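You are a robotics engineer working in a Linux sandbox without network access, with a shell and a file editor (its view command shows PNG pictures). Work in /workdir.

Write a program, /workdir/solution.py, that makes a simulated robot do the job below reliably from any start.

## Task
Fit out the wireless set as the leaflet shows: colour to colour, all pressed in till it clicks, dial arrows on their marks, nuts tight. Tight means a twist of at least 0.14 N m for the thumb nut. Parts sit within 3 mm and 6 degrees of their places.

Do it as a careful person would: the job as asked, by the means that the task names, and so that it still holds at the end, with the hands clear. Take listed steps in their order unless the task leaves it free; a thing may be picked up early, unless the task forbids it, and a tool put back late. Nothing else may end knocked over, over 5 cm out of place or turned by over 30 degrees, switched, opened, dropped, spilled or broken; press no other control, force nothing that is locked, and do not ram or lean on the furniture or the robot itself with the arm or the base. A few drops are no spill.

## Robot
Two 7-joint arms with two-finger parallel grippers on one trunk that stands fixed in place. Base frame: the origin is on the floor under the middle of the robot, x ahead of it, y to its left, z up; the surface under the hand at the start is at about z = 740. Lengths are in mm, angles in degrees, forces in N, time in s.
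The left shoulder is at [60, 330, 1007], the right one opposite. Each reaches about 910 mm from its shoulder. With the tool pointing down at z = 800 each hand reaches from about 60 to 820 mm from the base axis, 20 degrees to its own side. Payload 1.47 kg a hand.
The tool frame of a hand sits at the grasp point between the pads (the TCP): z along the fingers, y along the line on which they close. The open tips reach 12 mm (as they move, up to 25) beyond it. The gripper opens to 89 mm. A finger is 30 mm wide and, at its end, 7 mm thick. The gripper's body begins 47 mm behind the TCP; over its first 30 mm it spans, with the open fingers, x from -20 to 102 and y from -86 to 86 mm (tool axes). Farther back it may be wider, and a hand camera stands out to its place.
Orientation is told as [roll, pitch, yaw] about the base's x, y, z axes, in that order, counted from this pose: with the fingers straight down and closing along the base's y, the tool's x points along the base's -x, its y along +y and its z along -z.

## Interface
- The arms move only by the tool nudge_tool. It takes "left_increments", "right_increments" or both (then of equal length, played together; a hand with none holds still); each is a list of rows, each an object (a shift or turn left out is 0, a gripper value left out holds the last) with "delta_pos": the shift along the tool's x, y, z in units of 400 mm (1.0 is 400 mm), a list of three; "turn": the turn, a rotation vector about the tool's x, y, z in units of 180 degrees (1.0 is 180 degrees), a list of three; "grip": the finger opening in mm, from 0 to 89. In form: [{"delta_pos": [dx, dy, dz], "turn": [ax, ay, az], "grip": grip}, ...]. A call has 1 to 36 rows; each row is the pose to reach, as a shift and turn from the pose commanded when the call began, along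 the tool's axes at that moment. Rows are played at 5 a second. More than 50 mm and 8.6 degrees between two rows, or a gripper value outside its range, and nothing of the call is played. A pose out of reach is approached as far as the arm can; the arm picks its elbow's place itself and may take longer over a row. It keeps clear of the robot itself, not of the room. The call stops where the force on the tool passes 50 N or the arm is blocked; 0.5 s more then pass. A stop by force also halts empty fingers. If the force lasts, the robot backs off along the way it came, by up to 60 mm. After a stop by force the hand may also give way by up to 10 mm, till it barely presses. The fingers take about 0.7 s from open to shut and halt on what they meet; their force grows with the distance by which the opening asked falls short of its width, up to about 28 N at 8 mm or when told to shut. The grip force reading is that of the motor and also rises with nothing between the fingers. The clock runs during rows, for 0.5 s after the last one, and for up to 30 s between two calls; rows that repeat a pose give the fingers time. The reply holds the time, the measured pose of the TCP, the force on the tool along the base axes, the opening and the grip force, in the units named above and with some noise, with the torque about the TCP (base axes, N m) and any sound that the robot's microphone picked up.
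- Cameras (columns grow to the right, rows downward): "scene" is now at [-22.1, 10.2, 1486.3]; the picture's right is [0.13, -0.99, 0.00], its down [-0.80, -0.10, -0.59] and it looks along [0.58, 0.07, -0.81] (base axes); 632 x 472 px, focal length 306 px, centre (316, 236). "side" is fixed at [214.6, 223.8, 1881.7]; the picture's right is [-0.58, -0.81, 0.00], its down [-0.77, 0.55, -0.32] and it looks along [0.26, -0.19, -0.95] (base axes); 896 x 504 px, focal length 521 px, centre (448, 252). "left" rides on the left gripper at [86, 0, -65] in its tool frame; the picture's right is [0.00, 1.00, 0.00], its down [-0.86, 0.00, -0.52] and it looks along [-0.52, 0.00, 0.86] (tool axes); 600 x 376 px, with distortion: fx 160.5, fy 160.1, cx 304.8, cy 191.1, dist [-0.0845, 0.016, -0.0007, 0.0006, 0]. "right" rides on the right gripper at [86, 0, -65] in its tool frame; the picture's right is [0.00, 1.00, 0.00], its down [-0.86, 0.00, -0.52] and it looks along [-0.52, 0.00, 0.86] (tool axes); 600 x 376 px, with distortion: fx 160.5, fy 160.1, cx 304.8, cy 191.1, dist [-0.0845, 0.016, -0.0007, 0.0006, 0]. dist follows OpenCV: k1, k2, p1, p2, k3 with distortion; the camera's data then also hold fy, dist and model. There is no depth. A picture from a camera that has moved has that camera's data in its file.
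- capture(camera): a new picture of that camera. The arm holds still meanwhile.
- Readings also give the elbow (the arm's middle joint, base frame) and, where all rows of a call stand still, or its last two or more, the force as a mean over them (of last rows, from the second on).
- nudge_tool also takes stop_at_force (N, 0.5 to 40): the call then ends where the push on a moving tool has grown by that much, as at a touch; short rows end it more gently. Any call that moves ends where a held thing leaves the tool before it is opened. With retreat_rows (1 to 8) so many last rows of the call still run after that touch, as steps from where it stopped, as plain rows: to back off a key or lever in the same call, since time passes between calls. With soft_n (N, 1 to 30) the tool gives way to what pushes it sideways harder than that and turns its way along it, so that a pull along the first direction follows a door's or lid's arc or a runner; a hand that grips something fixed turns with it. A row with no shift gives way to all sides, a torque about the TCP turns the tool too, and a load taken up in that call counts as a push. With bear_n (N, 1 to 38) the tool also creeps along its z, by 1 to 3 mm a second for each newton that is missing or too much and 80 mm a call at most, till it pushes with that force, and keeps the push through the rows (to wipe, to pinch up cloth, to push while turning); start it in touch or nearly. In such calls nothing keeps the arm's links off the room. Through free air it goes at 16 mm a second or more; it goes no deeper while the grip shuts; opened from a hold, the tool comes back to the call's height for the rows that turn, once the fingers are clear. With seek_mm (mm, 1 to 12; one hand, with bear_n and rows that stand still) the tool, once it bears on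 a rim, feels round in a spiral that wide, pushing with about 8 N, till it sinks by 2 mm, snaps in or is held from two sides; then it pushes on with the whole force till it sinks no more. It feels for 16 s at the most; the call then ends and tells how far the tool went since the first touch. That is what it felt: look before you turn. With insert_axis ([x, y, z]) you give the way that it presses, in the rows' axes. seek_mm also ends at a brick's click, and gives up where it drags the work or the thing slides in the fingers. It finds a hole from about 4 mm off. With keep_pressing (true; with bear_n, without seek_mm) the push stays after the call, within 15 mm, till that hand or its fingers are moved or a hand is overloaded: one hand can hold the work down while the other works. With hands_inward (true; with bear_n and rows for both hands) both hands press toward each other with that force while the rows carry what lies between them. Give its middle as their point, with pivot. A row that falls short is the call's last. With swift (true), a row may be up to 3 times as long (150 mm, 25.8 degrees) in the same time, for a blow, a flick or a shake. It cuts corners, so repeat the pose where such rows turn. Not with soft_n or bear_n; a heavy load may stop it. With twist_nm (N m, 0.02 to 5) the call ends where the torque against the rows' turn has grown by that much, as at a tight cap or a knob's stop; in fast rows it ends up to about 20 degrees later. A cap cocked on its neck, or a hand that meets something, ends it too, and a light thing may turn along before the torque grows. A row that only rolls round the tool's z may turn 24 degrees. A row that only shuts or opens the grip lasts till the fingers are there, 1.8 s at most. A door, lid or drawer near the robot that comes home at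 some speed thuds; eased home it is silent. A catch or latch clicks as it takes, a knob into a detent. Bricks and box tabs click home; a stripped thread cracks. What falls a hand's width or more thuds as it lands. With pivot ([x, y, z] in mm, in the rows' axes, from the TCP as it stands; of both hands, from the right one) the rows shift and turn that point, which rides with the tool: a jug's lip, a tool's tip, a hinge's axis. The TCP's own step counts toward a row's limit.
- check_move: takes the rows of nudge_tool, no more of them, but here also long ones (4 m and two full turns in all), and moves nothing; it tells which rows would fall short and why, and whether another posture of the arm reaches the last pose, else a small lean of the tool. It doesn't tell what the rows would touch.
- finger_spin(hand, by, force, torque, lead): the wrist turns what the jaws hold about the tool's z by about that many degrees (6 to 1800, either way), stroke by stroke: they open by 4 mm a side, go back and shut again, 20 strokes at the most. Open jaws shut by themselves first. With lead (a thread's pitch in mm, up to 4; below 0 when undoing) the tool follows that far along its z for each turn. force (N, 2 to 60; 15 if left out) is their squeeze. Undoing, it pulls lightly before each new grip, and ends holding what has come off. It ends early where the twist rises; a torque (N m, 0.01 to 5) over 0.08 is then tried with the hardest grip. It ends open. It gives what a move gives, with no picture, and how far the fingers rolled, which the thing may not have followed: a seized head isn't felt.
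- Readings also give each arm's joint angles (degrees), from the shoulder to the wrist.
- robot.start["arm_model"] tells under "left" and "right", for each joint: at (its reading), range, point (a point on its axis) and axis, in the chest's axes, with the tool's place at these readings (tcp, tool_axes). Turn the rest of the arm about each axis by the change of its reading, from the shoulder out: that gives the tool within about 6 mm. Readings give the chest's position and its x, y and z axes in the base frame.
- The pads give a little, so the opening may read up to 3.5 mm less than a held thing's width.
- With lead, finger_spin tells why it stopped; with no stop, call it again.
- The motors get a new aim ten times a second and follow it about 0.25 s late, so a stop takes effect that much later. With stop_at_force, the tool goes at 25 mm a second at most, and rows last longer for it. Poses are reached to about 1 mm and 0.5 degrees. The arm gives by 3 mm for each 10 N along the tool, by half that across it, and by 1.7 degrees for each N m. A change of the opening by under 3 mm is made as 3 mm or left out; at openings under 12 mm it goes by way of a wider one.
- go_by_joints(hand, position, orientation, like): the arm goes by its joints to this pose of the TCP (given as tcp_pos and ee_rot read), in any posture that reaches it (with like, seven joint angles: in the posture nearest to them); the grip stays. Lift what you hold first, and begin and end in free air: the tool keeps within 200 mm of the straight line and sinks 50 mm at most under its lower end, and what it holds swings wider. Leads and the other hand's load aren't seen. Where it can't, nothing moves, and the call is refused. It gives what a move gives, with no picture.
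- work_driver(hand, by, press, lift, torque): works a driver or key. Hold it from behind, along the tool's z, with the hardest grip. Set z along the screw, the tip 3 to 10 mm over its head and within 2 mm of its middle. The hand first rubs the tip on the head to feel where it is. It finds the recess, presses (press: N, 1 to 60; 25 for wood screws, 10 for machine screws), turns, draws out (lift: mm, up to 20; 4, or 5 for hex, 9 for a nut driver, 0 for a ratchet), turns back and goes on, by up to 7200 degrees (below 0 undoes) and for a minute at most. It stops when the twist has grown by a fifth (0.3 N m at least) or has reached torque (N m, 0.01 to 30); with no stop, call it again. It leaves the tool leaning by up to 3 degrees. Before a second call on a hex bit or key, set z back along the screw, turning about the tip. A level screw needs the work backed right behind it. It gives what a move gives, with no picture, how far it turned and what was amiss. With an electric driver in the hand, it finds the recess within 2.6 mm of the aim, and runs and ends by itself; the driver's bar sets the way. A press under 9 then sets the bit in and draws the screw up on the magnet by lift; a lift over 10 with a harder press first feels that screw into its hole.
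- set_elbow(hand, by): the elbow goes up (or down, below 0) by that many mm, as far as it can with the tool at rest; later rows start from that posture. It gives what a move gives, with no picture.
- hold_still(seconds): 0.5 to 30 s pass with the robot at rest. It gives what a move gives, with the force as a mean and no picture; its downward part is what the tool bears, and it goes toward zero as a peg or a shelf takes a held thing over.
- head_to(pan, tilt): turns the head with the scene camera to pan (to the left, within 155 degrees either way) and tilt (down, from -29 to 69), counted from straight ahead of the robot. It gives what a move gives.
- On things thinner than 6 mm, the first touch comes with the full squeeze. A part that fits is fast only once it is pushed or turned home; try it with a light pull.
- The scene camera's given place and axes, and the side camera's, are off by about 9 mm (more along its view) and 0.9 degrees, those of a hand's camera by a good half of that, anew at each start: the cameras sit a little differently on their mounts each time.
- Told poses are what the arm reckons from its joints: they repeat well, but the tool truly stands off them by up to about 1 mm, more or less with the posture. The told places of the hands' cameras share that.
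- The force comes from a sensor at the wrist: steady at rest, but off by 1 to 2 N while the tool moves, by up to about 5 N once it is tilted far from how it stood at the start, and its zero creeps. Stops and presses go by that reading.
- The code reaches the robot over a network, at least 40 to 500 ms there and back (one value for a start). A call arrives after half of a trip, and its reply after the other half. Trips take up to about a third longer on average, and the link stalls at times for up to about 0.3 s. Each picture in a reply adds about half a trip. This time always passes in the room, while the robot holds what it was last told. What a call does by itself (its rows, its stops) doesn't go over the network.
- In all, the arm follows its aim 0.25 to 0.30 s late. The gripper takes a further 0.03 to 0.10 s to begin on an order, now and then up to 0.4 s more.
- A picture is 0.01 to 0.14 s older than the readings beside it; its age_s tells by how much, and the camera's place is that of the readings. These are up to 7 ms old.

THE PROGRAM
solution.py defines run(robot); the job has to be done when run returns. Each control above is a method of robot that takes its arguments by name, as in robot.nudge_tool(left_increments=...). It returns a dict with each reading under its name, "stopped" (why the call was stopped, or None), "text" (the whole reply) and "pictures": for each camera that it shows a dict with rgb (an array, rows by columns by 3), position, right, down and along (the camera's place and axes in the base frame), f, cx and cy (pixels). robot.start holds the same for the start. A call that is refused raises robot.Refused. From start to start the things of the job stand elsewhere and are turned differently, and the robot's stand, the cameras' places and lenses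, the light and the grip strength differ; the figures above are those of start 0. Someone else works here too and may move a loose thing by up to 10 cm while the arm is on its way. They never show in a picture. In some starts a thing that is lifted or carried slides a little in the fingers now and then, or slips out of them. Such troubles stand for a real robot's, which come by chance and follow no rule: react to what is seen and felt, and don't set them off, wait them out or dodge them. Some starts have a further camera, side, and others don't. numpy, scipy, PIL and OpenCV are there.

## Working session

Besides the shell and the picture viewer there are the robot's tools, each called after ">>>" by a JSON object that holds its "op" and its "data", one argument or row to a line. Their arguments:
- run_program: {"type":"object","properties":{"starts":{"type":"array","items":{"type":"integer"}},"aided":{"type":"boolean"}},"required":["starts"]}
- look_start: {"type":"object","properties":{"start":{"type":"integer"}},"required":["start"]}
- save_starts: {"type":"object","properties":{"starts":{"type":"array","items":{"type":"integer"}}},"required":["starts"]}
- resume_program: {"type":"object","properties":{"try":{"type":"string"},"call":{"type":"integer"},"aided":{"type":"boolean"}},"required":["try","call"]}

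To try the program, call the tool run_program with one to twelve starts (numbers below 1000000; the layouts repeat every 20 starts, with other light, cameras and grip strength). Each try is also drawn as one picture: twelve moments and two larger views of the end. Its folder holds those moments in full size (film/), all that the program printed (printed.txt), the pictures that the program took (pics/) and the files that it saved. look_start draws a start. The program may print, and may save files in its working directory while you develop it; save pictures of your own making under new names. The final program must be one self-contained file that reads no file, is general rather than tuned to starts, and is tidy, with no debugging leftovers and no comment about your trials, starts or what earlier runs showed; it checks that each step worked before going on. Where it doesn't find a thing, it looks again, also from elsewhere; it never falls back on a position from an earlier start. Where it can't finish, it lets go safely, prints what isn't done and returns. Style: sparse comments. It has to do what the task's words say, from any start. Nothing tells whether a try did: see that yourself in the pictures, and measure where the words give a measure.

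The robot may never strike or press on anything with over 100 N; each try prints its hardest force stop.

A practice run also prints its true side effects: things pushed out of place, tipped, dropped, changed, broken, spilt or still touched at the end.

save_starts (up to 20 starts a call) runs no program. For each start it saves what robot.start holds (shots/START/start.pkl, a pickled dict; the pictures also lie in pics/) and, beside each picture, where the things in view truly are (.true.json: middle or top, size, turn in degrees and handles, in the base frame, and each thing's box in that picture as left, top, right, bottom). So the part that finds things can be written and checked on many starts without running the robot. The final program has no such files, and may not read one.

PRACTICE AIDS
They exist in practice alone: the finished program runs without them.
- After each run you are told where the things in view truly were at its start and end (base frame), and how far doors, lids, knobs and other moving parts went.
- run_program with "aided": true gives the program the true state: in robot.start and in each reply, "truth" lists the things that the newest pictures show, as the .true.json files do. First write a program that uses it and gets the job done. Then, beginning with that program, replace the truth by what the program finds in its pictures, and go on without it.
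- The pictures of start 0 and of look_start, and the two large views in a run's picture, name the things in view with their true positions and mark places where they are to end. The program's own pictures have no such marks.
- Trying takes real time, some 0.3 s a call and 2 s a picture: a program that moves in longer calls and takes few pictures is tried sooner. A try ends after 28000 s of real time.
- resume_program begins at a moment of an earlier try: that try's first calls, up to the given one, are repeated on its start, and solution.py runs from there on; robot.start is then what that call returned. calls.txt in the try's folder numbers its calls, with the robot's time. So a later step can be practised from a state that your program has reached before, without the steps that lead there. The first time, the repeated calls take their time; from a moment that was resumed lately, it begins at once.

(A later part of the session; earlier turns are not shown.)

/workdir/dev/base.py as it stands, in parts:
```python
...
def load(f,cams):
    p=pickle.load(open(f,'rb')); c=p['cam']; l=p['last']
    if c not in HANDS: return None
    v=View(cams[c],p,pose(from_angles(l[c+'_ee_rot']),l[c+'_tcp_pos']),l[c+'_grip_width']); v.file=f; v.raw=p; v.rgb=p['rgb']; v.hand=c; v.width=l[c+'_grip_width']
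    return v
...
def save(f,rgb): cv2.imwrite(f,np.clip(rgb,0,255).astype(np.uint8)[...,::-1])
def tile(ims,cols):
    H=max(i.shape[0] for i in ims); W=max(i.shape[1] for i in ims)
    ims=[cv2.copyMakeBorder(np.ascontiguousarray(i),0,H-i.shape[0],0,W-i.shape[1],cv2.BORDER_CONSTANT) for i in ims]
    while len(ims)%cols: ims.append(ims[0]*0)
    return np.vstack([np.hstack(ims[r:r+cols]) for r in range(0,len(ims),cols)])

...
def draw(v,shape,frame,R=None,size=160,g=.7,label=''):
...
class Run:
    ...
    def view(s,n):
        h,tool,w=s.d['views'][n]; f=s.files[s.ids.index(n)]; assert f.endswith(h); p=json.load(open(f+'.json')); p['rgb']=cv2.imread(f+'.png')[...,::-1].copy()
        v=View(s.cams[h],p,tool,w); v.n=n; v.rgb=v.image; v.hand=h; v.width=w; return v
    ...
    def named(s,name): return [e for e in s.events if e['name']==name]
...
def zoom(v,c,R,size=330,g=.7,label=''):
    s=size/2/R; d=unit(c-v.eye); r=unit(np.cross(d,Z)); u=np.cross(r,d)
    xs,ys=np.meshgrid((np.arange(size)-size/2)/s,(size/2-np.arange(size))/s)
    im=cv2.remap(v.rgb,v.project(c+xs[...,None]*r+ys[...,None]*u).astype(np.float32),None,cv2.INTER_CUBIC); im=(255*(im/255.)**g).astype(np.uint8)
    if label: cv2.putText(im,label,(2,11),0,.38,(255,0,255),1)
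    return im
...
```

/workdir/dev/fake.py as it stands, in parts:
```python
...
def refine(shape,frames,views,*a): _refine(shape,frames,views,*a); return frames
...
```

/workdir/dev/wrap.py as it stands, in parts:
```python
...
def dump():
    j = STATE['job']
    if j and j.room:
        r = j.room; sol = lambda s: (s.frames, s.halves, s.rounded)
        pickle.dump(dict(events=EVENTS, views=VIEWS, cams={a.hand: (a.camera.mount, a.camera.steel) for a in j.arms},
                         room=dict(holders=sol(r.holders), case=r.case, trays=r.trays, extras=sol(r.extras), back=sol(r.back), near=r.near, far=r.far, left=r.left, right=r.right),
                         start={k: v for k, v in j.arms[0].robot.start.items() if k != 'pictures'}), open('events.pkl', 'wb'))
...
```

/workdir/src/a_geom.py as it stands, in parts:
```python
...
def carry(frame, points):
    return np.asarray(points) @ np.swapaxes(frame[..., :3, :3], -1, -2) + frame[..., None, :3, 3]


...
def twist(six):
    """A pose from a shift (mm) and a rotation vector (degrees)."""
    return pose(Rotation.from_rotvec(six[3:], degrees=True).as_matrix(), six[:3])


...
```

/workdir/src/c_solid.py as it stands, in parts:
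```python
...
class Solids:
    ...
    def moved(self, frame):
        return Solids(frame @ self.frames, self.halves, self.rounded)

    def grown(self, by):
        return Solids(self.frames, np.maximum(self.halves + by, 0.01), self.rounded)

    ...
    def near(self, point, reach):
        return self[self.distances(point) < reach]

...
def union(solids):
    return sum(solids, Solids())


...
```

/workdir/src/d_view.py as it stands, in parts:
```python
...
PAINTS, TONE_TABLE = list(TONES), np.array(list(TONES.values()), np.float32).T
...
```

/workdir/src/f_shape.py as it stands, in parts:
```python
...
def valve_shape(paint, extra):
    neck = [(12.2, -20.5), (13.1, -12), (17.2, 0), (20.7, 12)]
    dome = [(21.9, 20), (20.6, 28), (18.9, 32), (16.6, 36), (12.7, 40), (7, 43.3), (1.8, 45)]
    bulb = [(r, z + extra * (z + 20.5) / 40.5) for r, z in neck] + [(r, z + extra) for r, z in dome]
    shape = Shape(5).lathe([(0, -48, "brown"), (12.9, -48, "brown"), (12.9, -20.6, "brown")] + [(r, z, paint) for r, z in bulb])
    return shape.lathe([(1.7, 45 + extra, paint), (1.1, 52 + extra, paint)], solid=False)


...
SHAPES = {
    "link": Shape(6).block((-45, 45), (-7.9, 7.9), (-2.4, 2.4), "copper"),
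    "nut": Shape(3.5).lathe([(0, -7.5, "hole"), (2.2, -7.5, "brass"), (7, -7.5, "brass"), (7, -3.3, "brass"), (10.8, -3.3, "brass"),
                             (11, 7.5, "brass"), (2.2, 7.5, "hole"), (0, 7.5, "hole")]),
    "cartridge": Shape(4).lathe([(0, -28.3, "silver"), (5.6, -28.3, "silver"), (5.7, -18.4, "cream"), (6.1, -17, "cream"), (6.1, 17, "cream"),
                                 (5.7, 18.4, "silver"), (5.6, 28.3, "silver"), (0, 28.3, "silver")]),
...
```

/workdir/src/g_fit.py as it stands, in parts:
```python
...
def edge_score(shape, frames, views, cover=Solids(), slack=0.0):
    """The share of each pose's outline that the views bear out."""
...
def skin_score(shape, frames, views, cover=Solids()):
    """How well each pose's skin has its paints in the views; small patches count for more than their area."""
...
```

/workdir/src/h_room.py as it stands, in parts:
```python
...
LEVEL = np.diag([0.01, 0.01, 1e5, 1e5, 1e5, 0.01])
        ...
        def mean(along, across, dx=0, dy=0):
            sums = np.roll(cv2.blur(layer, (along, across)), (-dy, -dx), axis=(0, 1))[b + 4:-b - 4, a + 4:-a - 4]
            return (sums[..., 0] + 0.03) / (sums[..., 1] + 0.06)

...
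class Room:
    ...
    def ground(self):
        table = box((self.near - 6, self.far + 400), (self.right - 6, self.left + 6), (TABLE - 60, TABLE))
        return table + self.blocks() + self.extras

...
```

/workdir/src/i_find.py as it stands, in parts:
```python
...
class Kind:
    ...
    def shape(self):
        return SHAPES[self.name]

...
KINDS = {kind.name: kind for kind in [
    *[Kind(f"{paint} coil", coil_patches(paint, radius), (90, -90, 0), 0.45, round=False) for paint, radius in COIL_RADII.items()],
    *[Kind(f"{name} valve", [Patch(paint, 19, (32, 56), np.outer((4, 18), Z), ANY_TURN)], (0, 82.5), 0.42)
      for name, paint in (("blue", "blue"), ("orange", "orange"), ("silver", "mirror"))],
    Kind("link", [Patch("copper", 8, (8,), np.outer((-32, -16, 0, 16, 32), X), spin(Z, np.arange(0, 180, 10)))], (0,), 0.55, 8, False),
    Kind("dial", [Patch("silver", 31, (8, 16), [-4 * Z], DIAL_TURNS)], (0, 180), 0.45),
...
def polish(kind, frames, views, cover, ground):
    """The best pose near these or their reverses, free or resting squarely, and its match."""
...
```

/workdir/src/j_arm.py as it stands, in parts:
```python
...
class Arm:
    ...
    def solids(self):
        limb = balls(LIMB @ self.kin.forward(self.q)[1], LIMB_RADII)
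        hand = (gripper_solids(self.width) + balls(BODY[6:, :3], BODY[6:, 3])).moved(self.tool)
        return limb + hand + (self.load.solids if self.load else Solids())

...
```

```bash
cd /workdir && cat src/f_shape.py src/g_fit.py; grep -h "^END" runs/012*/log.txt
```

```text
# ---------------------------------------------------------------- shapes

class Shape:
    """What a part looks like: its sharp or painted rims, its round flanks, and samples of its skin."""

    def __init__(self, spacing):
        self.spacing, self.solids = spacing, Solids()
        self.rims, self.flanks, self.skin = np.zeros((0, 20)), np.zeros((0, 11)), np.zeros((0, 8))

    def add_rims(self, points, tangents, faces):
        """Each of the two faces is a normal, a way from the rim into it, and a paint."""
        columns = [points, tangents] + [c for normal, into, paint in faces for c in (normal, into, [PAINTS.index(paint)])]
        self.rims = np.r_[self.rims, np.hstack([np.broadcast_to(c, (len(points), np.shape(c)[-1])) for c in columns])]

    def add_skin(self, points, normals, paint, area):
        rest = np.tile([PAINTS.index(paint), area / len(points)], (len(points), 1))
        self.skin = np.r_[self.skin, np.c_[points, np.broadcast_to(normals, points.shape), rest]]

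    def lathe(self, profile, frame=np.eye(4), solid=True):
        """A turned piece; the profile lists radius, height and the paint that follows, outside to its right."""
        rot, corners = frame[:3, :3], np.array([corner[:2] for corner in profile], float)
        ways, lengths = unit(np.diff(corners, axis=0)), np.linalg.norm(np.diff(corners, axis=0), axis=1)

        def ring(r, z, least):
            out = circle(max(least, round(6.3 * r / self.spacing)))
            return carry(frame, out * r + z * Z), lambda dr, dz: (out * dr + dz * Z) @ rot.T

        for k, (dr, dz) in enumerate(ways):
            paint, count = profile[k][2], max(1, round(lengths[k] / self.spacing))
            (r, z), before = corners[k], ways[k - 1]
            if k and (before @ ways[k] < 0.85 or paint != profile[k - 1][2]):
                points, along = ring(r, z, 8)
                faces = [(along(before[1], -before[0]), along(*-before), profile[k - 1][2]), (along(dz, -dr), along(dr, dz), paint)]
                self.add_rims(points, np.cross(rot[:, 2], along(1, 0)), faces)
            for r, z in corners[k] + np.outer((np.arange(count) + 0.5) / count * lengths[k], ways[k]):
                points, along = ring(r, z, 6)
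                self.add_skin(points[::2], along(dz, -dr)[::2], paint, 6.3 * r * lengths[k] / count)
                if dz > 0.3:
                    rows = [np.r_[carry(frame, [z * Z])[0], rot[:, 2], r, dz, -dr, side, PAINTS.index(paint)] for side in (-1, 1)]
                    self.flanks = np.r_[self.flanks, rows]
            if dz > 0.3 and solid:
                self.solids += post(corners[k:k + 2, 0].mean(), *corners[k:k + 2, 1]).moved(frame)
        return self

    def block(self, xs, ys, zs, paint):
        solid = box(xs, ys, zs)
        centre, half = solid.frames[0, :3, 3], solid.halves[0]
        for k, (a, b) in itertools.product(range(3), itertools.product((-1, 1), repeat=2)):
            along, first, second = np.roll(np.eye(3), -k, axis=0) * [[1], [a], [b]]
            count = max(2, round(2 * half[k] / self.spacing))
            line = centre + np.outer(((np.arange(count) + 0.5) / count * 2 - 1) * half[k], along)
            self.add_rims(line + (first + second) * half, along, [(first, -second, paint), (second, -first, paint)])
            self.add_skin(line + (first + second / 2) * half, first, paint, 2 * half[k] * abs(second @ half))
        self.solids += solid
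        return self

    def decal(self, corners, spots, z, paint, ground):
        """A painted polygon, counter-clockwise, on a face that looks up; the spots lie well inside it."""
        corners = np.c_[corners, np.full(len(corners), z)]
        self.skin = self.skin[(np.abs(self.skin[:, 2] - z) > 0.6) | (np.abs(self.skin[:, 0]) > 7)]
        self.add_skin(np.c_[spots, np.full(len(spots), z)], Z, paint, 300)
        for a, b in zip(corners, np.roll(corners, -1, axis=0)):
            count, inward = round(np.linalg.norm(b - a) / 2.5), np.cross(Z, unit(b - a))
            self.add_rims(a + np.outer((np.arange(count) + 0.5) / count, b - a), unit(b - a), [(Z, inward, paint), (Z, -inward, ground)])
        return self

    @cached_property
    def hull(self):
        points = np.r_[self.rims[:, :3], self.skin[:, :3]]
        return points[self.solids.distance(points) < 3]

    def covered(self, points, eyes):
        return self.solids.grown(-0.6).hide(points, np.broadcast_to(eyes, points.shape))

    def outline(self, eyes):
        """For eyes[n, 3] in the shape's frame: edge points, tangents, outward ways, paints inside and outside, and which are seen."""
        eyes = eyes[:, None]
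        rims = np.broadcast_to(self.rims, (len(eyes),) + self.rims.shape)
        sight = unit(eyes - rims[..., :3])
        first, second = dot(sight, rims[..., 6:9]), dot(sight, rims[..., 13:16])
        face = np.where((first > second)[..., None], rims[..., 6:20], np.roll(rims[..., 6:20], 7, axis=-1))
        beyond = np.where(np.minimum(first, second) > 0.05, face[..., 13], 0)
        centre, axis, (r, nr, nz, side, paint) = self.flanks[:, :3], self.flanks[:, 3:6], self.flanks[:, 6:].T
        height = dot(eyes - centre, axis)
        toward = eyes - centre - height[..., None] * axis
        cos = (r * nr - height * nz) / (nr * np.linalg.norm(toward, axis=-1) + 1e-6)
        out = unit(toward) * cos[..., None] + np.cross(axis, unit(toward)) * (side * np.sqrt(np.maximum(1 - cos ** 2, 0)))[..., None]
        rows = [(rims[..., :3], centre + out * r[:, None]),
                (rims[..., 3:6], axis * nr[:, None] - out * nz[:, None]),
                (-face[..., 3:6], out * nr[:, None] + axis * nz[:, None]),
                (face[..., 6], paint + 0 * cos), (beyond, 0 * cos),
                (np.maximum(first, second) > 0.12, np.abs(cos) < 0.97)]
        points, tangents, outward, inside, outside, seen = (np.concatenate(pair, axis=1) for pair in rows)
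        seen &= ~self.covered(points + unit(eyes - points), eyes)
        return points, tangents, outward, inside.astype(int), outside.astype(int), seen


def coil_shape(paint, radius):
    shape = Shape(7).lathe([(14.5, 0, "none"), (14.5, -9.5, paint), (radius, -9.5, paint), (radius, 9.5, paint), (14.5, 9.5, "none"),
                            (14.5, 0, "none")], pose(spin(Y, 90)))
    shape.block((-7, 7), (-15.5, 15.5), (-radius - 13.5, 4 - radius), "black")
    for y in (-9.6, 9.6):
        shape.lathe([(0, 0, "brass"), (1.8, 0, "brass"), (1.8, 12, "none")], pose(pos=[0, y, -radius - 25.5]), solid=False)
    return shape


def plug_shape(paint):
    return Shape(4).lathe([(0, -19, "brass"), (1.8, -19, "brass"), (1.8, -8, paint), (6.5, -8, paint), (7, 5, paint), (6.9, 16, paint),
                           (5.2, 18.7, paint), (0, 18.7, paint)])


def valve_shape(paint, extra):
    neck = [(12.2, -20.5), (13.1, -12), (17.2, 0), (20.7, 12)]
    dome = [(21.9, 20), (20.6, 28), (18.9, 32), (16.6, 36), (12.7, 40), (7, 43.3), (1.8, 45)]
    bulb = [(r, z + extra * (z + 20.5) / 40.5) for r, z in neck] + [(r, z + extra) for r, z in dome]
    shape = Shape(5).lathe([(0, -48, "brown"), (12.9, -48, "brown"), (12.9, -20.6, "brown")] + [(r, z, paint) for r, z in bulb])
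    return shape.lathe([(1.7, 45 + extra, paint), (1.1, 52 + extra, paint)], solid=False)


ARROW = [(0, 14), (-5.6, 3), (-2.3, 3), (-2.3, -12), (2.3, -12), (2.3, 3), (5.6, 3)]
COIL_RADII = {"green": 36, "red": 32, "cream": 28}
SHAPES = {
    "link": Shape(6).block((-45, 45), (-7.9, 7.9), (-2.4, 2.4), "copper"),
    "nut": Shape(3.5).lathe([(0, -7.5, "hole"), (2.2, -7.5, "brass"), (7, -7.5, "brass"), (7, -3.3, "brass"), (10.8, -3.3, "brass"),
                             (11, 7.5, "brass"), (2.2, 7.5, "hole"), (0, 7.5, "hole")]),
    "cartridge": Shape(4).lathe([(0, -28.3, "silver"), (5.6, -28.3, "silver"), (5.7, -18.4, "cream"), (6.1, -17, "cream"), (6.1, 17, "cream"),
                                 (5.7, 18.4, "silver"), (5.6, 28.3, "silver"), (0, 28.3, "silver")]),
    "knob": Shape(4).lathe([(0, -11.3, "hole"), (2.5, -11.3, "cream"), (12, -11.3, "cream"), (12, 10.6, "cream"), (0, 11.5, "cream")]),
    "dial": Shape(7).lathe([(0, -11.3, "black"), (30.8, -11.3, "black"), (30.8, -9.8, "black"), (16.8, -7.8, "black"), (16.7, 10.3, "black"),
                            (0, 11, "black")]).decal(ARROW, [(0, 9), (-2.2, 5.5), (2.2, 5.5), (0, 0), (0, -5), (0, -9)], 11, "white", "black"),
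    **{f"{paint} plug": plug_shape(paint) for paint, _, _ in PLUG_SOCKETS},
    **{f"{paint} coil": coil_shape(paint, radius) for paint, radius in COIL_RADII.items()},
    "silver valve": valve_shape("mirror", 0), "blue valve": valve_shape("blue", 0), "orange valve": valve_shape("orange", 12),
}


# ---------------------------------------------------------------- fitting shapes to pictures

def sightlines(shape, frames, view, cover):
    """The outline points of the shape at frames[n] that the view shows, with the way across each edge."""
    points, tangents, outward, inside, outside, seen = shape.outline(carry(inverse(frames), [view.eye])[:, 0])
    which, rot = np.nonzero(seen)[0], frames[np.nonzero(seen)[0], :3, :3]
    points = turned(rot, points[seen]) + frames[which, :3, 3]
    across = unit(np.cross(points - view.eye, turned(rot, tangents[seen])))
    across *= np.sign(dot(across, turned(rot, outward[seen])))[:, None]
    good = view.shows(points, cover)
    pixels = view.project(points[good])
    stride = (view.project((points + 0.1 * across)[good]) - pixels) * 10
    return which[good], points[good], across[good], pixels, stride, inside[seen][good], outside[seen][good]


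def edge_strength(view, pixels, gap, inside, outside):
    """How well the picture shows an edge from one paint to the other at pixels[n, k], looking a gap to both sides."""
    inner, outer = view.sample(pixels - gap), view.sample(pixels + gap)
    contrast = np.linalg.norm(inner - outer, axis=-1) / (np.mean(inner + outer, axis=-1) / 2 + 60)
    inside, outside = inside[:, None], outside[:, None]
    own, past = view.paint(pixels - 1.5 * gap, inside), view.paint(pixels + 1.5 * gap, np.where(outside > 0, outside, inside))
    return contrast, (0.15 + 0.85 * own) * np.where(outside > 0, 0.15 + 0.85 * past, 1 - 0.7 * past)


def refine(shape, frames, views, reaches, cover=Solids(), stiffness=None):
    """Pull poses frames[n] onto the edges in the views, searching ever less far (mm)."""
    start = frames
    stiffness = np.diag([0.01] * 3 + [0.002] * 3) if stiffness is None else stiffness
    for reach in reaches:
        rows = []
        for view in views:
            which, points, across, pixels, stride, inside, outside = sightlines(shape, frames, view, cover)
            scale, offsets = np.linalg.norm(stride, axis=1), np.linspace(-reach, reach, 17)
            gap = unit(stride) * np.maximum(1, scale * reach / 8)[:, None]
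            contrast, match = edge_strength(view, pixels[:, None] + stride[:, None] * offsets[:, None], gap[:, None], inside, outside)
            match = ndimage.maximum_filter1d(match, 3, axis=1)
            shift, height = strongest(contrast ** 0.5 * match * (1 - 0.4 * (offsets / reach) ** 2), offsets)
            lever = np.radians(np.cross(points - frames[which, :3, 3], across))
            rows.append(np.c_[which, across, lever, shift, np.minimum(height / 0.4, 1) ** 3 * scale ** 2])
        rows = np.concatenate(rows)
        which, slope, shift, trust = rows[:, 0].astype(int), rows[:, 1:7], rows[:, 7], rows[:, 8]
        member = (which == np.arange(len(frames))[:, None]).astype(float)
        drift = np.c_[frames[:, :3, 3] - start[:, :3, 3], Rotation.from_matrix(frames[:, :3, :3] @ start[:, :3, :3].swapaxes(1, 2)).as_rotvec(degrees=True)]
        step = np.zeros((len(frames), 6))
        for tolerance in (0.8, 0.4, 0.3):
            weights = member * trust / (1 + ((dot(slope, step[which]) - shift) / (tolerance * reach)) ** 2)
            normal = (weights @ (slope[:, :, None] * slope[:, None]).reshape(-1, 36)).reshape(-1, 6, 6)
            step = np.linalg.solve(normal + stiffness + 0.01 * np.eye(6), (weights @ (slope * shift[:, None]) - drift @ stiffness)[..., None])[..., 0]
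        frames = pose(Rotation.from_rotvec(step[:, 3:], degrees=True).as_matrix() @ frames[:, :3, :3], frames[:, :3, 3] + step[:, :3])
    return frames


def edge_score(shape, frames, views, cover=Solids(), slack=0.0):
    """The share of each pose's outline that the views bear out."""
    total, count = np.zeros((2, len(frames)))
    for view in views:
        which, _, _, pixels, stride, inside, outside = sightlines(shape, frames, view, cover)
        gap = unit(stride) * (1 + slack * np.linalg.norm(stride, axis=1, keepdims=True))
        contrast, match = edge_strength(view, pixels[:, None], gap[:, None], inside, outside)
        weight = np.where(inside == outside, 0.08, 1) * np.linalg.norm(stride, axis=1)
        total += np.bincount(which, weight * (match * contrast / (contrast + 0.15))[:, 0], len(frames))
        count += np.bincount(which, weight, len(frames))
    return total / (count + 5)


def skin_points(shape, frames, view, cover):
    points, normals, paints, areas = shape.skin[:, :3], shape.skin[:, 3:6], shape.skin[:, 6].astype(int), shape.skin[:, 7]
    eyes = carry(inverse(frames), [view.eye])
    facing = dot(unit(eyes - points), normals)
    mirrors_table = (paints == PAINTS.index("mirror")) & (dot(2 * facing[..., None] * normals - unit(eyes - points), frames[:, None, 2, :3]) < 0)
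    which, k = np.nonzero((facing > 0.3) & (paints > 0) & ~mirrors_table & ~shape.covered(points + normals + 0 * eyes, eyes))
    world = turned(frames[which, :3, :3], points[k]) + frames[which, :3, 3]
    good = view.shows(world, cover)
    weight = areas[k] * facing[which, k] / np.sum((world - view.eye) ** 2, axis=1) * view.focus[0] ** 2
    return which[good], view.project(world[good]), paints[k][good], weight[good]


def skin_score(shape, frames, views, cover=Solids()):
    """How well each pose's skin has its paints in the views; small patches count for more than their area."""
    total, seen = np.zeros((2, len(frames) * len(PAINTS)))
    for view in views:
        which, pixels, paints, weight = skin_points(shape, frames, view, cover)
        total += np.bincount(which * len(PAINTS) + paints, weight * view.paint(pixels, paints), len(total))
        seen += np.bincount(which * len(PAINTS) + paints, weight, len(total))
    total, seen = total.reshape(len(frames), -1), seen.reshape(len(frames), -1)
    return np.sum(total / np.sqrt(seen + 1e-6), axis=1) / (np.sum(np.sqrt(seen), axis=1) + 1)


def resting_turns(tilts, step):
    """Rotations that lean a part's axis by each of these tilts toward all sides."""
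    return np.array([spin(Z, yaw) @ spin(Y, tilt) for tilt in tilts
                     for yaw in np.linspace(0, 360, max(1, round(360 * np.sin(np.radians(tilt)) / step)), endpoint=False)])


END 20:35:57 cpu 283 rss 599 t 3755.7
END 20:44:41 cpu 262 rss 600 t 3942.5
END 20:38:31 cpu 329 rss 596 t 3886.4
```

```bash
cd /workdir && cat dev/t59.py; sed -n '/^class Run/,$p' dev/base.py | head -60; grep -n "^def " dev/base.py
```

```text
# crops of a part at events: python dev/t59.py RUN name:n0 ...
exec(open('/workdir/dev/base.py').read())
ims=[]
for spec in sys.argv[1:]:
    run,name,n=spec.split(':'); r=Run(run); e=[e for e in r.named(name) if e['n1']>=int(n)][0]
    a=e.get('after',e['args'])[0]; a=a[5] if a[0]=='arm' else a
    f=e['result'][0] if name=='fit_hold' else a[2]
    ns=[v[1] for v in e['args'][1] if v[0]=='view']
    row=[draw(r.view(k),SHAPES[a[1]],f,size=200,label=f'{run} v{k} {a[1]}') for k in ns[:5]]
    ims+=row+[row[0]*0]*(5-len(row))
save('/tmp/a.png',tile(ims,5))
class Run:
    def __init__(s,name):
        s.dir=sorted(glob.glob(f'/workdir/runs/*{name}'))[-1]; d=s.d=pickle.load(open(s.dir+'/events.pkl','rb')); s.events=d['events']
        s.cams={h:Camera(*d['cams'][h]) for h in HANDS}; r=d['room']; s.room=Room(r['case'],r['trays']); s.start=d['start']
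        s.room.__dict__.update({k:(Solids(*v) if k in('extras','back','holders') else v) for k,v in r.items()})
        s.ids=sorted(d['views']); s.files=sorted((f[:-4] for f in glob.glob(s.dir+'/pics/*.png') if '/000_' not in f),key=lambda f:int(f.split('/')[-1].split('_')[0]))
    def view(s,n):
        h,tool,w=s.d['views'][n]; f=s.files[s.ids.index(n)]; assert f.endswith(h); p=json.load(open(f+'.json')); p['rgb']=cv2.imread(f+'.png')[...,::-1].copy()
        v=View(s.cams[h],p,tool,w); v.n=n; v.rgb=v.image; v.hand=h; v.width=w; return v
    def views(s,a,b): return [s.view(n) for n in s.ids if a<n<=b]
    def named(s,name): return [e for e in s.events if e['name']==name]
    def parts(s,e): return [Part(KINDS[k],f,sc,True if st else None) for _,k,f,sc,st in e['parts']]
def zoom(v,c,R,size=330,g=.7,label=''):
    s=size/2/R; d=unit(c-v.eye); r=unit(np.cross(d,Z)); u=np.cross(r,d)
    xs,ys=np.meshgrid((np.arange(size)-size/2)/s,(size/2-np.arange(size))/s)
    im=cv2.remap(v.rgb,v.project(c+xs[...,None]*r+ys[...,None]*u).astype(np.float32),None,cv2.INTER_CUBIC); im=(255*(im/255.)**g).astype(np.uint8)
    if label: cv2.putText(im,label,(2,11),0,.38,(255,0,255),1)
    return im
def arms_of(r):
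    class R: start=r.start
    st=dict(r.start,clicks=0); return [Arm(R,h,st) for h in HANDS]
def put(arm,q,w):
    st=arm.state; t=arm.kin.forward(np.array(q,float))[0]; st[arm.hand+'_joint angles']=q; st[arm.hand+'_ee_rot']=to_angles(t[:3,:3]); st[arm.hand+'_tcp_pos']=t[:3,3]; st[arm.hand+'_grip_width']=w
def wire(v,solids,im=None,col=(0,255,0)):
    im=v.image.copy() if im is None else im
    for f,h,rd in zip(solids.frames,solids.halves,solids.rounded):
        if rd: L=[np.c_[circle(40)[:,:2]*h[0],np.full(40,s*h[2])] for s in (-1,1)]
        else:
            c=np.array(list(itertools.product((-1,1),repeat=3)))*h; L=[np.linspace(c[i],c[j],150) for i in range(8) for j in range(i) if bin(i^j).count('1')==1]
        P=carry(f,np.concatenate(L)); P=P[unit(P-v.eye)@v.frame[:3,2]>.3]
        for x,y in v.project(P):
            if 0<=x<600 and 0<=y<376: im[int(y),int(x)]=col
    return im
5:def new_mounts(): return {c:Camera() for c in ('left','right')}
6:def load(f,cams):
11:def ortho(v,F,x0,x1,y0,y1,z,s):
15:def save(f,rgb): cv2.imwrite(f,np.clip(rgb,0,255).astype(np.uint8)[...,::-1])
16:def tile(ims,cols):
22:def dataset(n,kinds=('low',)):
29:def draw(v,shape,frame,R=None,size=160,g=.7,label=''):
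38:def kind_of(name):
41:def nearest_views(V,c,cover,n=6):
57:def zoom(v,c,R,size=330,g=.7,label=''):
63:def arms_of(r):
66:def put(arm,q,w):
68:def wire(v,solids,im=None,col=(0,255,0)):
```

```bash
cd /workdir && cat > dev/t71.py <<'EOF'
# standing silver valves: score components
exec(open('/workdir/dev/base.py').read())
K=KINDS['silver valve']; out=[]; ims=[]
for d in sorted(glob.glob('/workdir/runs/012_*')):
    r=Run(d[-3:])
    for e in r.named('size_up'):
        a=e['args'][0]
        if a[1]!='silver valve' or a[2] is None or a[2][2,2]<.98 or 'after' not in e: continue
        ns=[v[1] for v in e['args'][1] if v[0]=='view']
        if len(ns)!=3: continue
        b=e['after'][0]; V=[r.view(k) for k in ns]; cover=r.room.ground().grown(-.7).near(a[2][:3,3],200)
        f=refine(K.shape,a[2][None],V,(4,3,2,1.5),cover,LEVEL)
        print(d[-3:],e['n0'],a[2][:3,3].round(),'moved',(f[0,:3,3]-a[2][:3,3]).round(1),'edge %.2f skin %.2f'%(edge_score(K.shape,f,V,cover,.3)[0],skin_score(K.shape,f,V,cover)[0]),'got %.2f'%b[3],e['result'])
        out.append((d[-3:],ns,f[0]))
pickle.dump(out,open('/tmp/standing.pkl','wb'))
EOF
python dev/t71.py; grep -n "PAINTS\|def paint\|def tones\|mirror" src/d_view.py; sed -n '/^def paints_of\|^PAINTS/,/^class/p' src/d_view.py
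```

```text
400 2020 [546. 201. 866.] moved [-1.6  0.2  0. ] edge 0.30 skin 0.70 got 0.45 True
400 2107 [469. 411. 804.] moved [-3.7  0.7  0. ] edge 0.17 skin 0.49 got 0.32 False
400 2170 [ 454. -294.  804.] moved [ 0.6 -1.8  0. ] edge 0.20 skin 0.46 got 0.31 False
402 925 [503. 527. 804.] moved [-1.3 -0.8  0. ] edge 0.20 skin 0.58 got 0.36 True
402 1039 [503. 527. 804.] moved [3.7 1.3 0. ] edge 0.20 skin 0.58 got 0.34 True
402 1169 [ 443. -178.  804.] moved [-1.3 -0.6  0. ] edge 0.03 skin 0.06 got 0.07 False
405 1425 [580. 462. 804.] moved [ 3.  -0.5  0. ] edge 0.21 skin 0.53 got 0.34 True
405 1743 [580. 462. 804.] moved [-0.1 -2.8  0. ] edge 0.21 skin 0.54 got 0.33 False
406 714 [404. 470. 804.] moved [ 0.1 -0.1 -0. ] edge 0.20 skin 0.61 got 0.35 True
406 939 [464. 440. 804.] moved [ 1.4 -1.3  0. ] edge 0.16 skin 0.55 got 0.32 False
406 1174 [464. 444. 804.] moved [ 2.6 -1.8  0. ] edge 0.18 skin 0.57 got 0.32 True
406 1446 [449. 441. 804.] moved [-0.6 -2.5  0. ] edge 0.20 skin 0.56 got 0.34 True
407 1317 [400. 576. 804.] moved [-1.  -1.2 -0. ] edge 0.18 skin 0.58 got 0.32 False
407 1377 [400. 576. 804.] moved [-0.9  2.7  0. ] edge 0.12 skin 0.54 got 0.33 False
407 1457 [400. 576. 804.] moved [-1.2 -0.5  0. ] edge 0.18 skin 0.57 got 0.32 True
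407 1971 [400. 576. 804.] moved [-0.2 -0.5 -0. ] edge 0.18 skin 0.56 got 0.33 True
10:    "mirror": (0, 999, -1, 0.17, -9, 9)}
11:PAINTS, TONE_TABLE = list(TONES), np.array(list(TONES.values()), np.float32).T
82:    def tones(self, pixels):
85:    def paint(self, pixels, paints):
86:        """How well, from 0 to 1, the pixels have these paints (indices into PAINTS)."""
91:        vivid = vivid + tint * (paints == PAINTS.index("cream"))
92:        redder = 9 * np.clip(-light - 0.4, 0, 1.6) * (paints == PAINTS.index("brass"))
94:        mirror = paints == PAINTS.index("mirror")
95:        lively = np.where(mirror, ramp(self.sample(pixels, self.glitter) - 0.045, 0.05), 1) if mirror.any() else 1
PAINTS, TONE_TABLE = list(TONES), np.array(list(TONES.values()), np.float32).T


def tone(rgb):
    red, green, blue = np.moveaxis(np.log(rgb + np.float32(10)), -1, 0)
    return np.array([(red + green + blue) / 3, red - green, blue - green])


def detail(image, fine, coarse):
    return cv2.GaussianBlur(image, (0, 0), fine) - cv2.GaussianBlur(image, (0, 0), coarse)


def ramp(value, width):
    return np.clip(0.5 + value / width, 0, 1)


@dataclass(eq=False)
class Camera:Traceback (most recent call last):
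  File "/workdir/dev/t71.py", line 5, in <module>
    r=Run(d[-3:])
  File "<string>", line 47, in __init__
FileNotFoundError: [Errno 2] No such file or directory: '/workdir/runs/013_start409/events.pkl'
```

```bash
cd /workdir && sed -i "s/r=Run(d\[-3:\])/r=Run(d[-12:])/; s/out.append((d\[-3:\]/out.append((d[-12:]/" dev/t71.py && python dev/t71.py | tail -n +17 | cut -c1-110; sed -n 1,11p src/d_view.py; sed -n 40,99p src/d_view.py; cat > dev/t72.py <<'EOF'
exec(open('/workdir/dev/base.py').read())
K=KINDS['silver valve']; L=pickle.load(open('/tmp/standing.pkl','rb')); ims=[]
for i in map(int,sys.argv[1:]):
    run,ns,f=L[i]; r=Run(run)
    for k in ns[:2]:
        v=r.view(k); ims+=[zoom(v,f[:3,3],60,300),draw(v,K.shape,f,R=60,size=300)]
save('/tmp/a.png',tile(ims,4))
EOF
python dev/t72.py 3 6 9
```

```text
409 970 [483. 392. 804.] moved [ 0.4 -1.  -0. ] edge 0.21 skin 0.77 got 0.40 True
409 1049 [513. 527. 788.] moved [-0.9  1.   0. ] edge 0.20 skin 0.66 got 0.37 True
409 1092 [483. 377. 804.] moved [ 3.4  1.9 -0. ] edge 0.24 skin 0.63 got 0.40 True
409 1341 [487. 379. 804.] moved [ 0.4 -0.1  0. ] edge 0.18 skin 0.68 got 0.37 True
409 1432 [655. -10. 874.] moved [ 1.6 -2.2  0. ] edge 0.28 skin 0.77 got 0.45 True
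409 1559 [659. -11. 866.] moved [1.  0.7 0. ] edge 0.20 skin 0.64 got 0.39 True
409 1627 [655. -10. 874.] moved [0.4 0.6 0. ] edge 0.31 skin 0.78 got 0.44 True
409 1695 [655. -10. 874.] moved [2.5 0.2 0. ] edge 0.32 skin 0.79 got 0.44 True
409 1827 [ 617. -316.  804.] moved [ 2.1 -0.2  0. ] edge 0.14 skin 0.57 got 0.29 True
409 1885 [ 618. -313.  804.] moved [0.4 0.6 0. ] edge 0.20 skin 0.62 got 0.36 True
410 864 [500. 377. 804.] moved [-0.  -1.6  0. ] edge 0.18 skin 0.54 got 0.31 False
410 926 [635. 527. 788.] moved [1.8 0.3 0. ] edge 0.31 skin 0.82 got 0.49 True
410 1092 [498. 373. 804.] moved [1.4 1.6 0. ] edge 0.18 skin 0.51 got 0.31 False
410 1162 [673. -14. 874.] moved [-0.  -0.8  0. ] edge 0.26 skin 0.66 got 0.39 True
410 1549 [ 605. -313.  804.] moved [-0.4  2.6  0. ] edge 0.07 skin 0.16 got 0.22 False
410 1660 [ 605. -328.  804.] moved [ 0.4 -0.1  0. ] edge 0.18 skin 0.53 got 0.31 True
410 1753 [673. -14. 874.] moved [2.3 0.7 0. ] edge 0.27 skin 0.75 got 0.41 True
410 1816 [673. -14. 872.] moved [1.3 0.7 0. ] edge 0.24 skin 0.65 got 0.41 True
411 1334 [552. 538. 804.] moved [-1.9  0.8  0. ] edge 0.19 skin 0.58 got 0.35 True
411 1458 [552. 538. 804.] moved [-0.1  1.4  0. ] edge 0.18 skin 0.53 got 0.31 False
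411 1481 [724. 316. 873.] moved [ 1.6 -1.2  0. ] edge 0.19 skin 0.55 got 0.34 True
411 1584 [552. 538. 804.] moved [-2.7 -1.3 -0. ] edge 0.19 skin 0.60 got 0.31 True
411 1808 [552. 538. 804.] moved [-0.9  1.4  0. ] edge 0.13 skin 0.54 got 0.28 False
411 1865 [552. 538. 804.] moved [ 1.6 -1.2 -0. ] edge 0.19 skin 0.57 got 0.34 True
412 887 [364. 527. 804.] moved [0.6 1.9 0. ] edge 0.16 skin 0.45 got 0.29 False
412 958 [364. 527. 804.] moved [ 1.1 -0.7 -0. ] edge 0.10 skin 0.49 got 0.30 False
412 1235 [364. 527. 804.] moved [1.7 0.9 0. ] edge 0.17 skin 0.54 got 0.31 True
414 103 [648. 554. 806.] moved [ 2.6 -0.1 -0. ] edge 0.19 skin 0.61 got 0.31 False
414 1127 [552. 526. 804.] moved [ 2.5 -0.4 -0. ] edge 0.21 skin 0.53 got 0.33 False
414 1188 [552. 526. 804.] moved [-0.8 -0.4  0. ] edge 0.11 skin 0.46 got 0.25 False
414 1383 [552. 526. 804.] moved [-0.3 -0.2 -0. ] edge 0.22 skin 0.50 got 0.34 True
414 1493 [729. 308. 869.] moved [ 0.3  0.8 -0. ] edge 0.19 skin 0.66 got 0.38 True
414 1580 [552. 526. 804.] moved [ 1.7 -1.6 -0. ] edge 0.09 skin 0.09 got 0.33 True
414 1632 [552. 526. 804.] moved [-1.7 -2.9  0. ] edge 0.19 skin 0.49 got 0.31 True
415 1421 [455. 528. 804.] moved [ 2.3 -1.3  0. ] edge 0.19 skin 0.56 got 0.32 False
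415 1577 [500. 528. 804.] moved [ 0.4 -0.2 -0. ] edge 0.09 skin 0.45 got 0.31 True
419 996 [684. 627. 788.] moved [0.1 0.2 0. ] edge 0.25 skin 0.78 got 0.44 True
419 1166 [489. 492. 804.] moved [-0.7 -1.4  0. ] edge 0.21 skin 0.56 got 0.36 True
419 1247 [ 534. -213.  804.] moved [-0.6  4.9 -0. ] edge 0.06 skin 0.06 got 0.14 False
419 1309 [ 654. -213.  804.] moved [-1.6 -1.5  0. ] edge 0.17 skin 0.60 got 0.31 True
419 1570 [ 647. -222.  804.] moved [ 0.6  2.5 -0. ] edge 0.16 skin 0.60 got 0.31 True
419 1624 [ 654. -213.  804.] moved [ 2.9 -2.5 -0. ] edge 0.21 skin 0.60 got 0.36 True
419 1698 [720. 101. 874.] moved [ 1.6  1.9 -0. ] edge 0.27 skin 0.68 got 0.42 True
419 1772 [ 534. -213.  804.] moved [ 1.8 -0.6  0. ] edge 0.06 skin 0.13 got 0.18 False
419 1964 [ 654. -213.  804.] moved [ 0.7 -2.7 -0. ] edge 0.16 skin 0.64 got 0.32 True
419 2053 [720. 101. 874.] moved [ 1.6 -0.4 -0. ] edge 0.28 skin 0.73 got 0.43 True
# ---------------------------------------------------------------- cameras

# hue and its leeway (degrees), least and most saturation, least and most lightness; all against plain steel
TONES = {
    "none": (0, 999, 9, 9, 9, 9), "red": (0, 16, 0.5, 9, -9, 9), "blue": (111, 26, 0.24, 9, -9, 9), "green": (-128, 24, 0.3, 9, -9, 9),
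    "yellow": (-82, 9, 0.38, 9, -1.4, 9), "brass": (-65, 13, 0.39, 9, -9, 9), "orange": (-46, 12, 0.46, 9, -1.5, 9),
    "copper": (-37, 10, 0.42, 9, -1.6, 9), "cream": (0, 999, -1, 0.15, -0.85, 9), "silver": (0, 999, -1, 0.125, -9, 9),
    "black": (0, 999, -1, 0.14, -9, -0.6), "hole": (0, 999, -1, 9, -9, -0.7), "brown": (-18, 19, 0.14, 0.6, -9, -0.75),
    "pine": (-59, 13, 0.13, 0.42, -0.55, 9), "wood": (-45, 30, 0.11, 0.45, -9, 9), "white": (0, 999, -1, 0.2, -0.7, 9),
    "mirror": (0, 999, -1, 0.17, -9, 9)}
PAINTS, TONE_TABLE = list(TONES), np.array(list(TONES.values()), np.float32).T
        self.focus = np.array([picture["f"], picture.get("fy", picture["f"])], float)
        self.centre = np.array([picture["cx"], picture["cy"]], float) - 0.5
        self.lens = np.array(picture.get("dist", np.zeros(5)), float)

    @property
    def frame(self):
        return self.told @ self.camera.mount

    @property
    def eye(self):
        return self.frame[:3, 3]

    def project(self, points):
        frame = self.frame
        local = (points - frame[:3, 3]) @ frame[:3, :3]
        depth = np.maximum(local[..., 2], 1e-3)
        x, y = np.clip(local[..., 0] / depth, -5, 5), np.clip(local[..., 1] / depth, -5, 5)
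        k1, k2, p1, p2, k3 = self.lens
        r2 = x * x + y * y
        gain = 1 + r2 * (k1 + r2 * (k2 + r2 * k3))
        u = x * gain + 2 * p1 * x * y + p2 * (r2 + 2 * x * x)
        v = y * gain + 2 * p2 * x * y + p1 * (r2 + 2 * y * y)
        return np.stack([u, v], axis=-1) * self.focus + self.centre

    def shows(self, points, cover=Solids()):
        """Whether points lie in the picture, hidden neither by the cover nor by the camera's own gripper."""
        pixels, size = self.project(points), np.array(self.image.shape[1::-1])
        good = (unit(points - self.eye) @ self.frame[:3, 2] > 0.3) & np.all((pixels > 4) & (pixels < size - 5), axis=-1)
        good[good] = ~(cover + self.gripper).hide(points[good], self.eye)
        return good

    @cached_property
    def glitter(self):
        """How restless the picture is about each pixel."""
        return cv2.GaussianBlur(np.abs(detail(tone(self.image)[0], 0.6, 1.6)), (0, 0), 1.5)

    def sample(self, pixels, layer=None):
        flat, layer = np.asarray(pixels, np.float32).reshape(-1, 2), self.image if layer is None else layer
        grid = np.r_[flat, np.zeros((1024 - len(flat) % 1024, 2), np.float32)].reshape(-1, 1024, 2)
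        values = cv2.remap(layer, grid, None, cv2.INTER_LINEAR, borderMode=cv2.BORDER_REPLICATE).reshape(-1, *layer.shape[2:])
        return values[:len(flat)].reshape(np.shape(pixels)[:-1] + layer.shape[2:]).astype(np.float32)

    def tones(self, pixels):
        return [layer - np.float32(steel) for layer, steel in zip(tone(self.sample(pixels)), self.camera.steel)]

    def paint(self, pixels, paints):
        """How well, from 0 to 1, the pixels have these paints (indices into PAINTS)."""
        light, a, b = self.tones(pixels)
        hue, saturation = np.degrees(np.arctan2(b, a)), np.hypot(a, b)
        middle, leeway, pale, vivid, dark, bright = TONE_TABLE[:, paints]
        tint = 0.22 * np.clip(-light, 0, 0.7) * ramp(0.012 - 0.8 * a - 0.6 * b, 0.03)  # wood colours cream in the shade
        vivid = vivid + tint * (paints == PAINTS.index("cream"))
        redder = 9 * np.clip(-light - 0.4, 0, 1.6) * (paints == PAINTS.index("brass"))
        middle, leeway = middle + redder, leeway + redder
        mirror = paints == PAINTS.index("mirror")
        lively = np.where(mirror, ramp(self.sample(pixels, self.glitter) - 0.045, 0.05), 1) if mirror.any() else 1
        return (lively * ramp(leeway - np.abs(hue - middle), 10) * ramp(np.minimum(saturation - pale, vivid - saturation), 0.1)
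                * ramp(np.minimum(light - dark, bright - light), 0.6))
```

View /tmp/a.png

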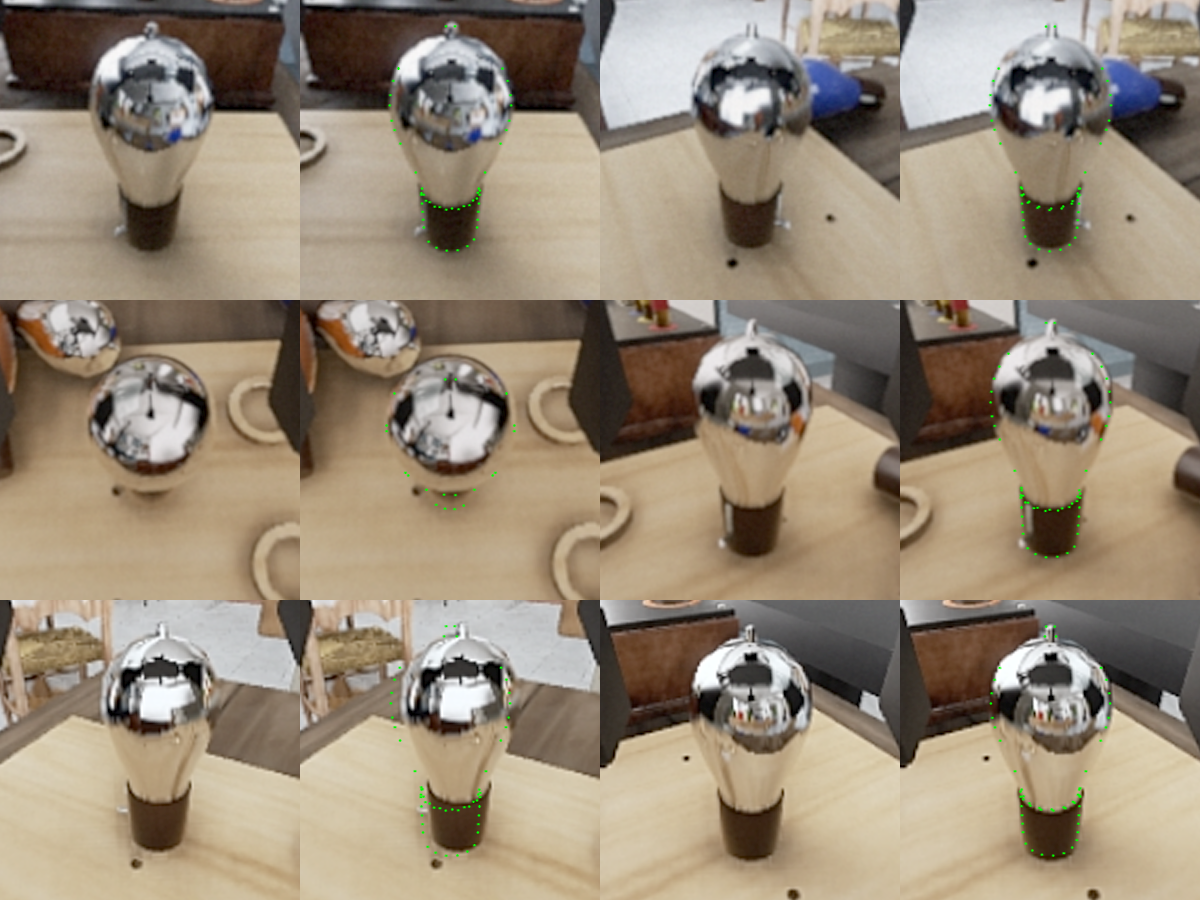

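```bash
cd /workdir && cat > dev/t73.py <<'EOF'
# dataset of silver valve fits with truth
exec(open('/workdir/dev/base.py').read())
out=[]
for d in sorted(glob.glob('/workdir/runs/012_*')):
    r=Run(d[-12:]); last=None
    for e in r.named('size_up'):
        a=e['args'][0]
        if a[1]!='silver valve' or a[2] is None or 'after' not in e: continue
        ns=[v[1] for v in e['args'][1] if v[0]=='view']
        if len(ns) not in (3,5): continue
        f=e['after'][0][2]; T=[t for t in e['truth'] if 'silver valve' in t['name'] and 'centre' in t and np.linalg.norm(t['centre']-f[:3,3])<12]
        if not T or f[2,3]>850: continue
        key=tuple(np.round(T[0]['centre']))
        if f[2,2]<.98 and key==last: continue
        last=key
        out.append((d[-12:],ns,f,T[0],[p for p in e['parts'] if p[2] is not None and not np.allclose(p[2],a[2])]))
print(len(out),sum(o[2][2,2]>.98 for o in out),out[0][3]); pickle.dump(out,open('/tmp/silver.pkl','wb'))
EOF
python dev/t73.py
cat > dev/t74.py <<'EOF'
exec(open('/workdir/dev/base.py').read())
import inspect as I
src=open('/workdir/src/g_fit.py').read()
src=src.replace("** 3 * scale ** 2])","** 3 * scale ** 2 * np.where(inside == MIR, KR, 1)])").replace("weight = np.where(inside == outside, 0.08, 1) *","weight = np.where(inside == outside, 0.08, np.where(inside == MIR, KS, 1)) *")
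exec(src); MIR=PAINTS.index('mirror')
L=pickle.load(open('/tmp/silver.pkl','rb')); D=[]; runs={}
for run,ns,f,T,parts in L:
    r=runs.setdefault(run,None) or Run(run); runs={run:r}
    g=r.room.ground()+union(KINDS[p[1]].shape.solids.moved(p[2]) for p in parts)
    D.append(([r.view(k) for k in ns[:3]],f,np.array(T['centre']),g.grown(-.7).near(f[:3,3],200),g.near(f[:3,3],90)))
K=KINDS['silver valve']; base=valve_shape('mirror',0); dice=np.random.default_rng(0)
def variant(plain,shrink):
    s=valve_shape('mirror',0)
    if plain:
        m=s.rims[:,19]==MIR; s.rims[m&(s.rims[:,12]!=MIR),19]=0
    s.flanks[s.flanks[:,10]==MIR,6]-=shrink
    return s
for plain,shrink,KR,KS in eval(sys.argv[1]):
    SHAPES['silver valve']=variant(plain,shrink); res={0:[],1:[]}; dice=np.random.default_rng(0)
    for V,f,c,cover,ground in D:
        st=f@twist(np.r_[dice.normal(0,1.5,3),dice.normal(0,2,3)])
        g,s=polish(K,st[None],V,cover,ground); e=carry(g,[-1.5*Z])[0]-c; up=int(f[2,2]>.98)
        res[up].append((np.linalg.norm(e[:2]),abs(e[2]),s))
    print(plain,shrink,KR,KS,*['%s xy %.2f/%.1f z %.1f s %.2f/%.2f/%.2f |'%(('lying','stand')[k],np.mean(v[:,0]),np.percentile(v[:,0],90),np.mean(v[:,1]),*np.percentile(v[:,2],(0,15,50))) for k in res for v in [np.array(res[k])]],flush=True)
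EOF
python dev/t74.py "[(0,0,1,1),(1,0,1,1),(1,0,.3,.3),(1,0,.1,.3),(1,1,.3,.3),(1,1,1,1),(1,2,.3,.3),(1,0,0.02,.3)]"
```

```text
62 43 {'name': 'silver valve', 'centre': [594.0, 405.0, 775.0], 'size': [44.0, 44.0, 93.0], 'yaw': -72.0, 'tilt': 83, 'foot_top_z': [744.0, 806.0]}
0 0 1 1 lying xy 2.59/4.1 z 0.6 s 0.31/0.36/0.40 | stand xy 1.94/4.7 z 0.5 s 0.21/0.30/0.33 |
1 0 1 1 lying xy 2.39/4.2 z 0.6 s 0.29/0.35/0.38 | stand xy 1.79/4.1 z 0.5 s 0.28/0.31/0.34 |
1 0 0.3 0.3 lying xy 2.06/2.9 z 0.2 s 0.33/0.35/0.41 | stand xy 1.57/2.3 z 0.5 s 0.25/0.27/0.30 |
1 0 0.1 0.3 lying xy 2.14/3.2 z 0.3 s 0.33/0.35/0.42 | stand xy 1.51/2.9 z 0.5 s 0.26/0.27/0.30 |
1 1 0.3 0.3 lying xy 2.27/3.7 z 0.8 s 0.32/0.34/0.41 | stand xy 1.79/2.9 z 0.5 s 0.22/0.25/0.27 |
1 1 1 1 lying xy 2.16/3.3 z 0.4 s 0.32/0.34/0.44 | stand xy 2.02/3.3 z 0.5 s 0.23/0.25/0.29 |
1 2 0.3 0.3 lying xy 2.50/3.8 z 0.8 s 0.31/0.34/0.41 | stand xy 2.05/3.4 z 0.5 s 0.22/0.24/0.26 |
1 0 0.02 0.3 lying xy 2.64/5.1 z 0.9 s 0.32/0.35/0.40 | stand xy 1.82/3.2 z 0.5 s 0.25/0.27/0.30 |
```

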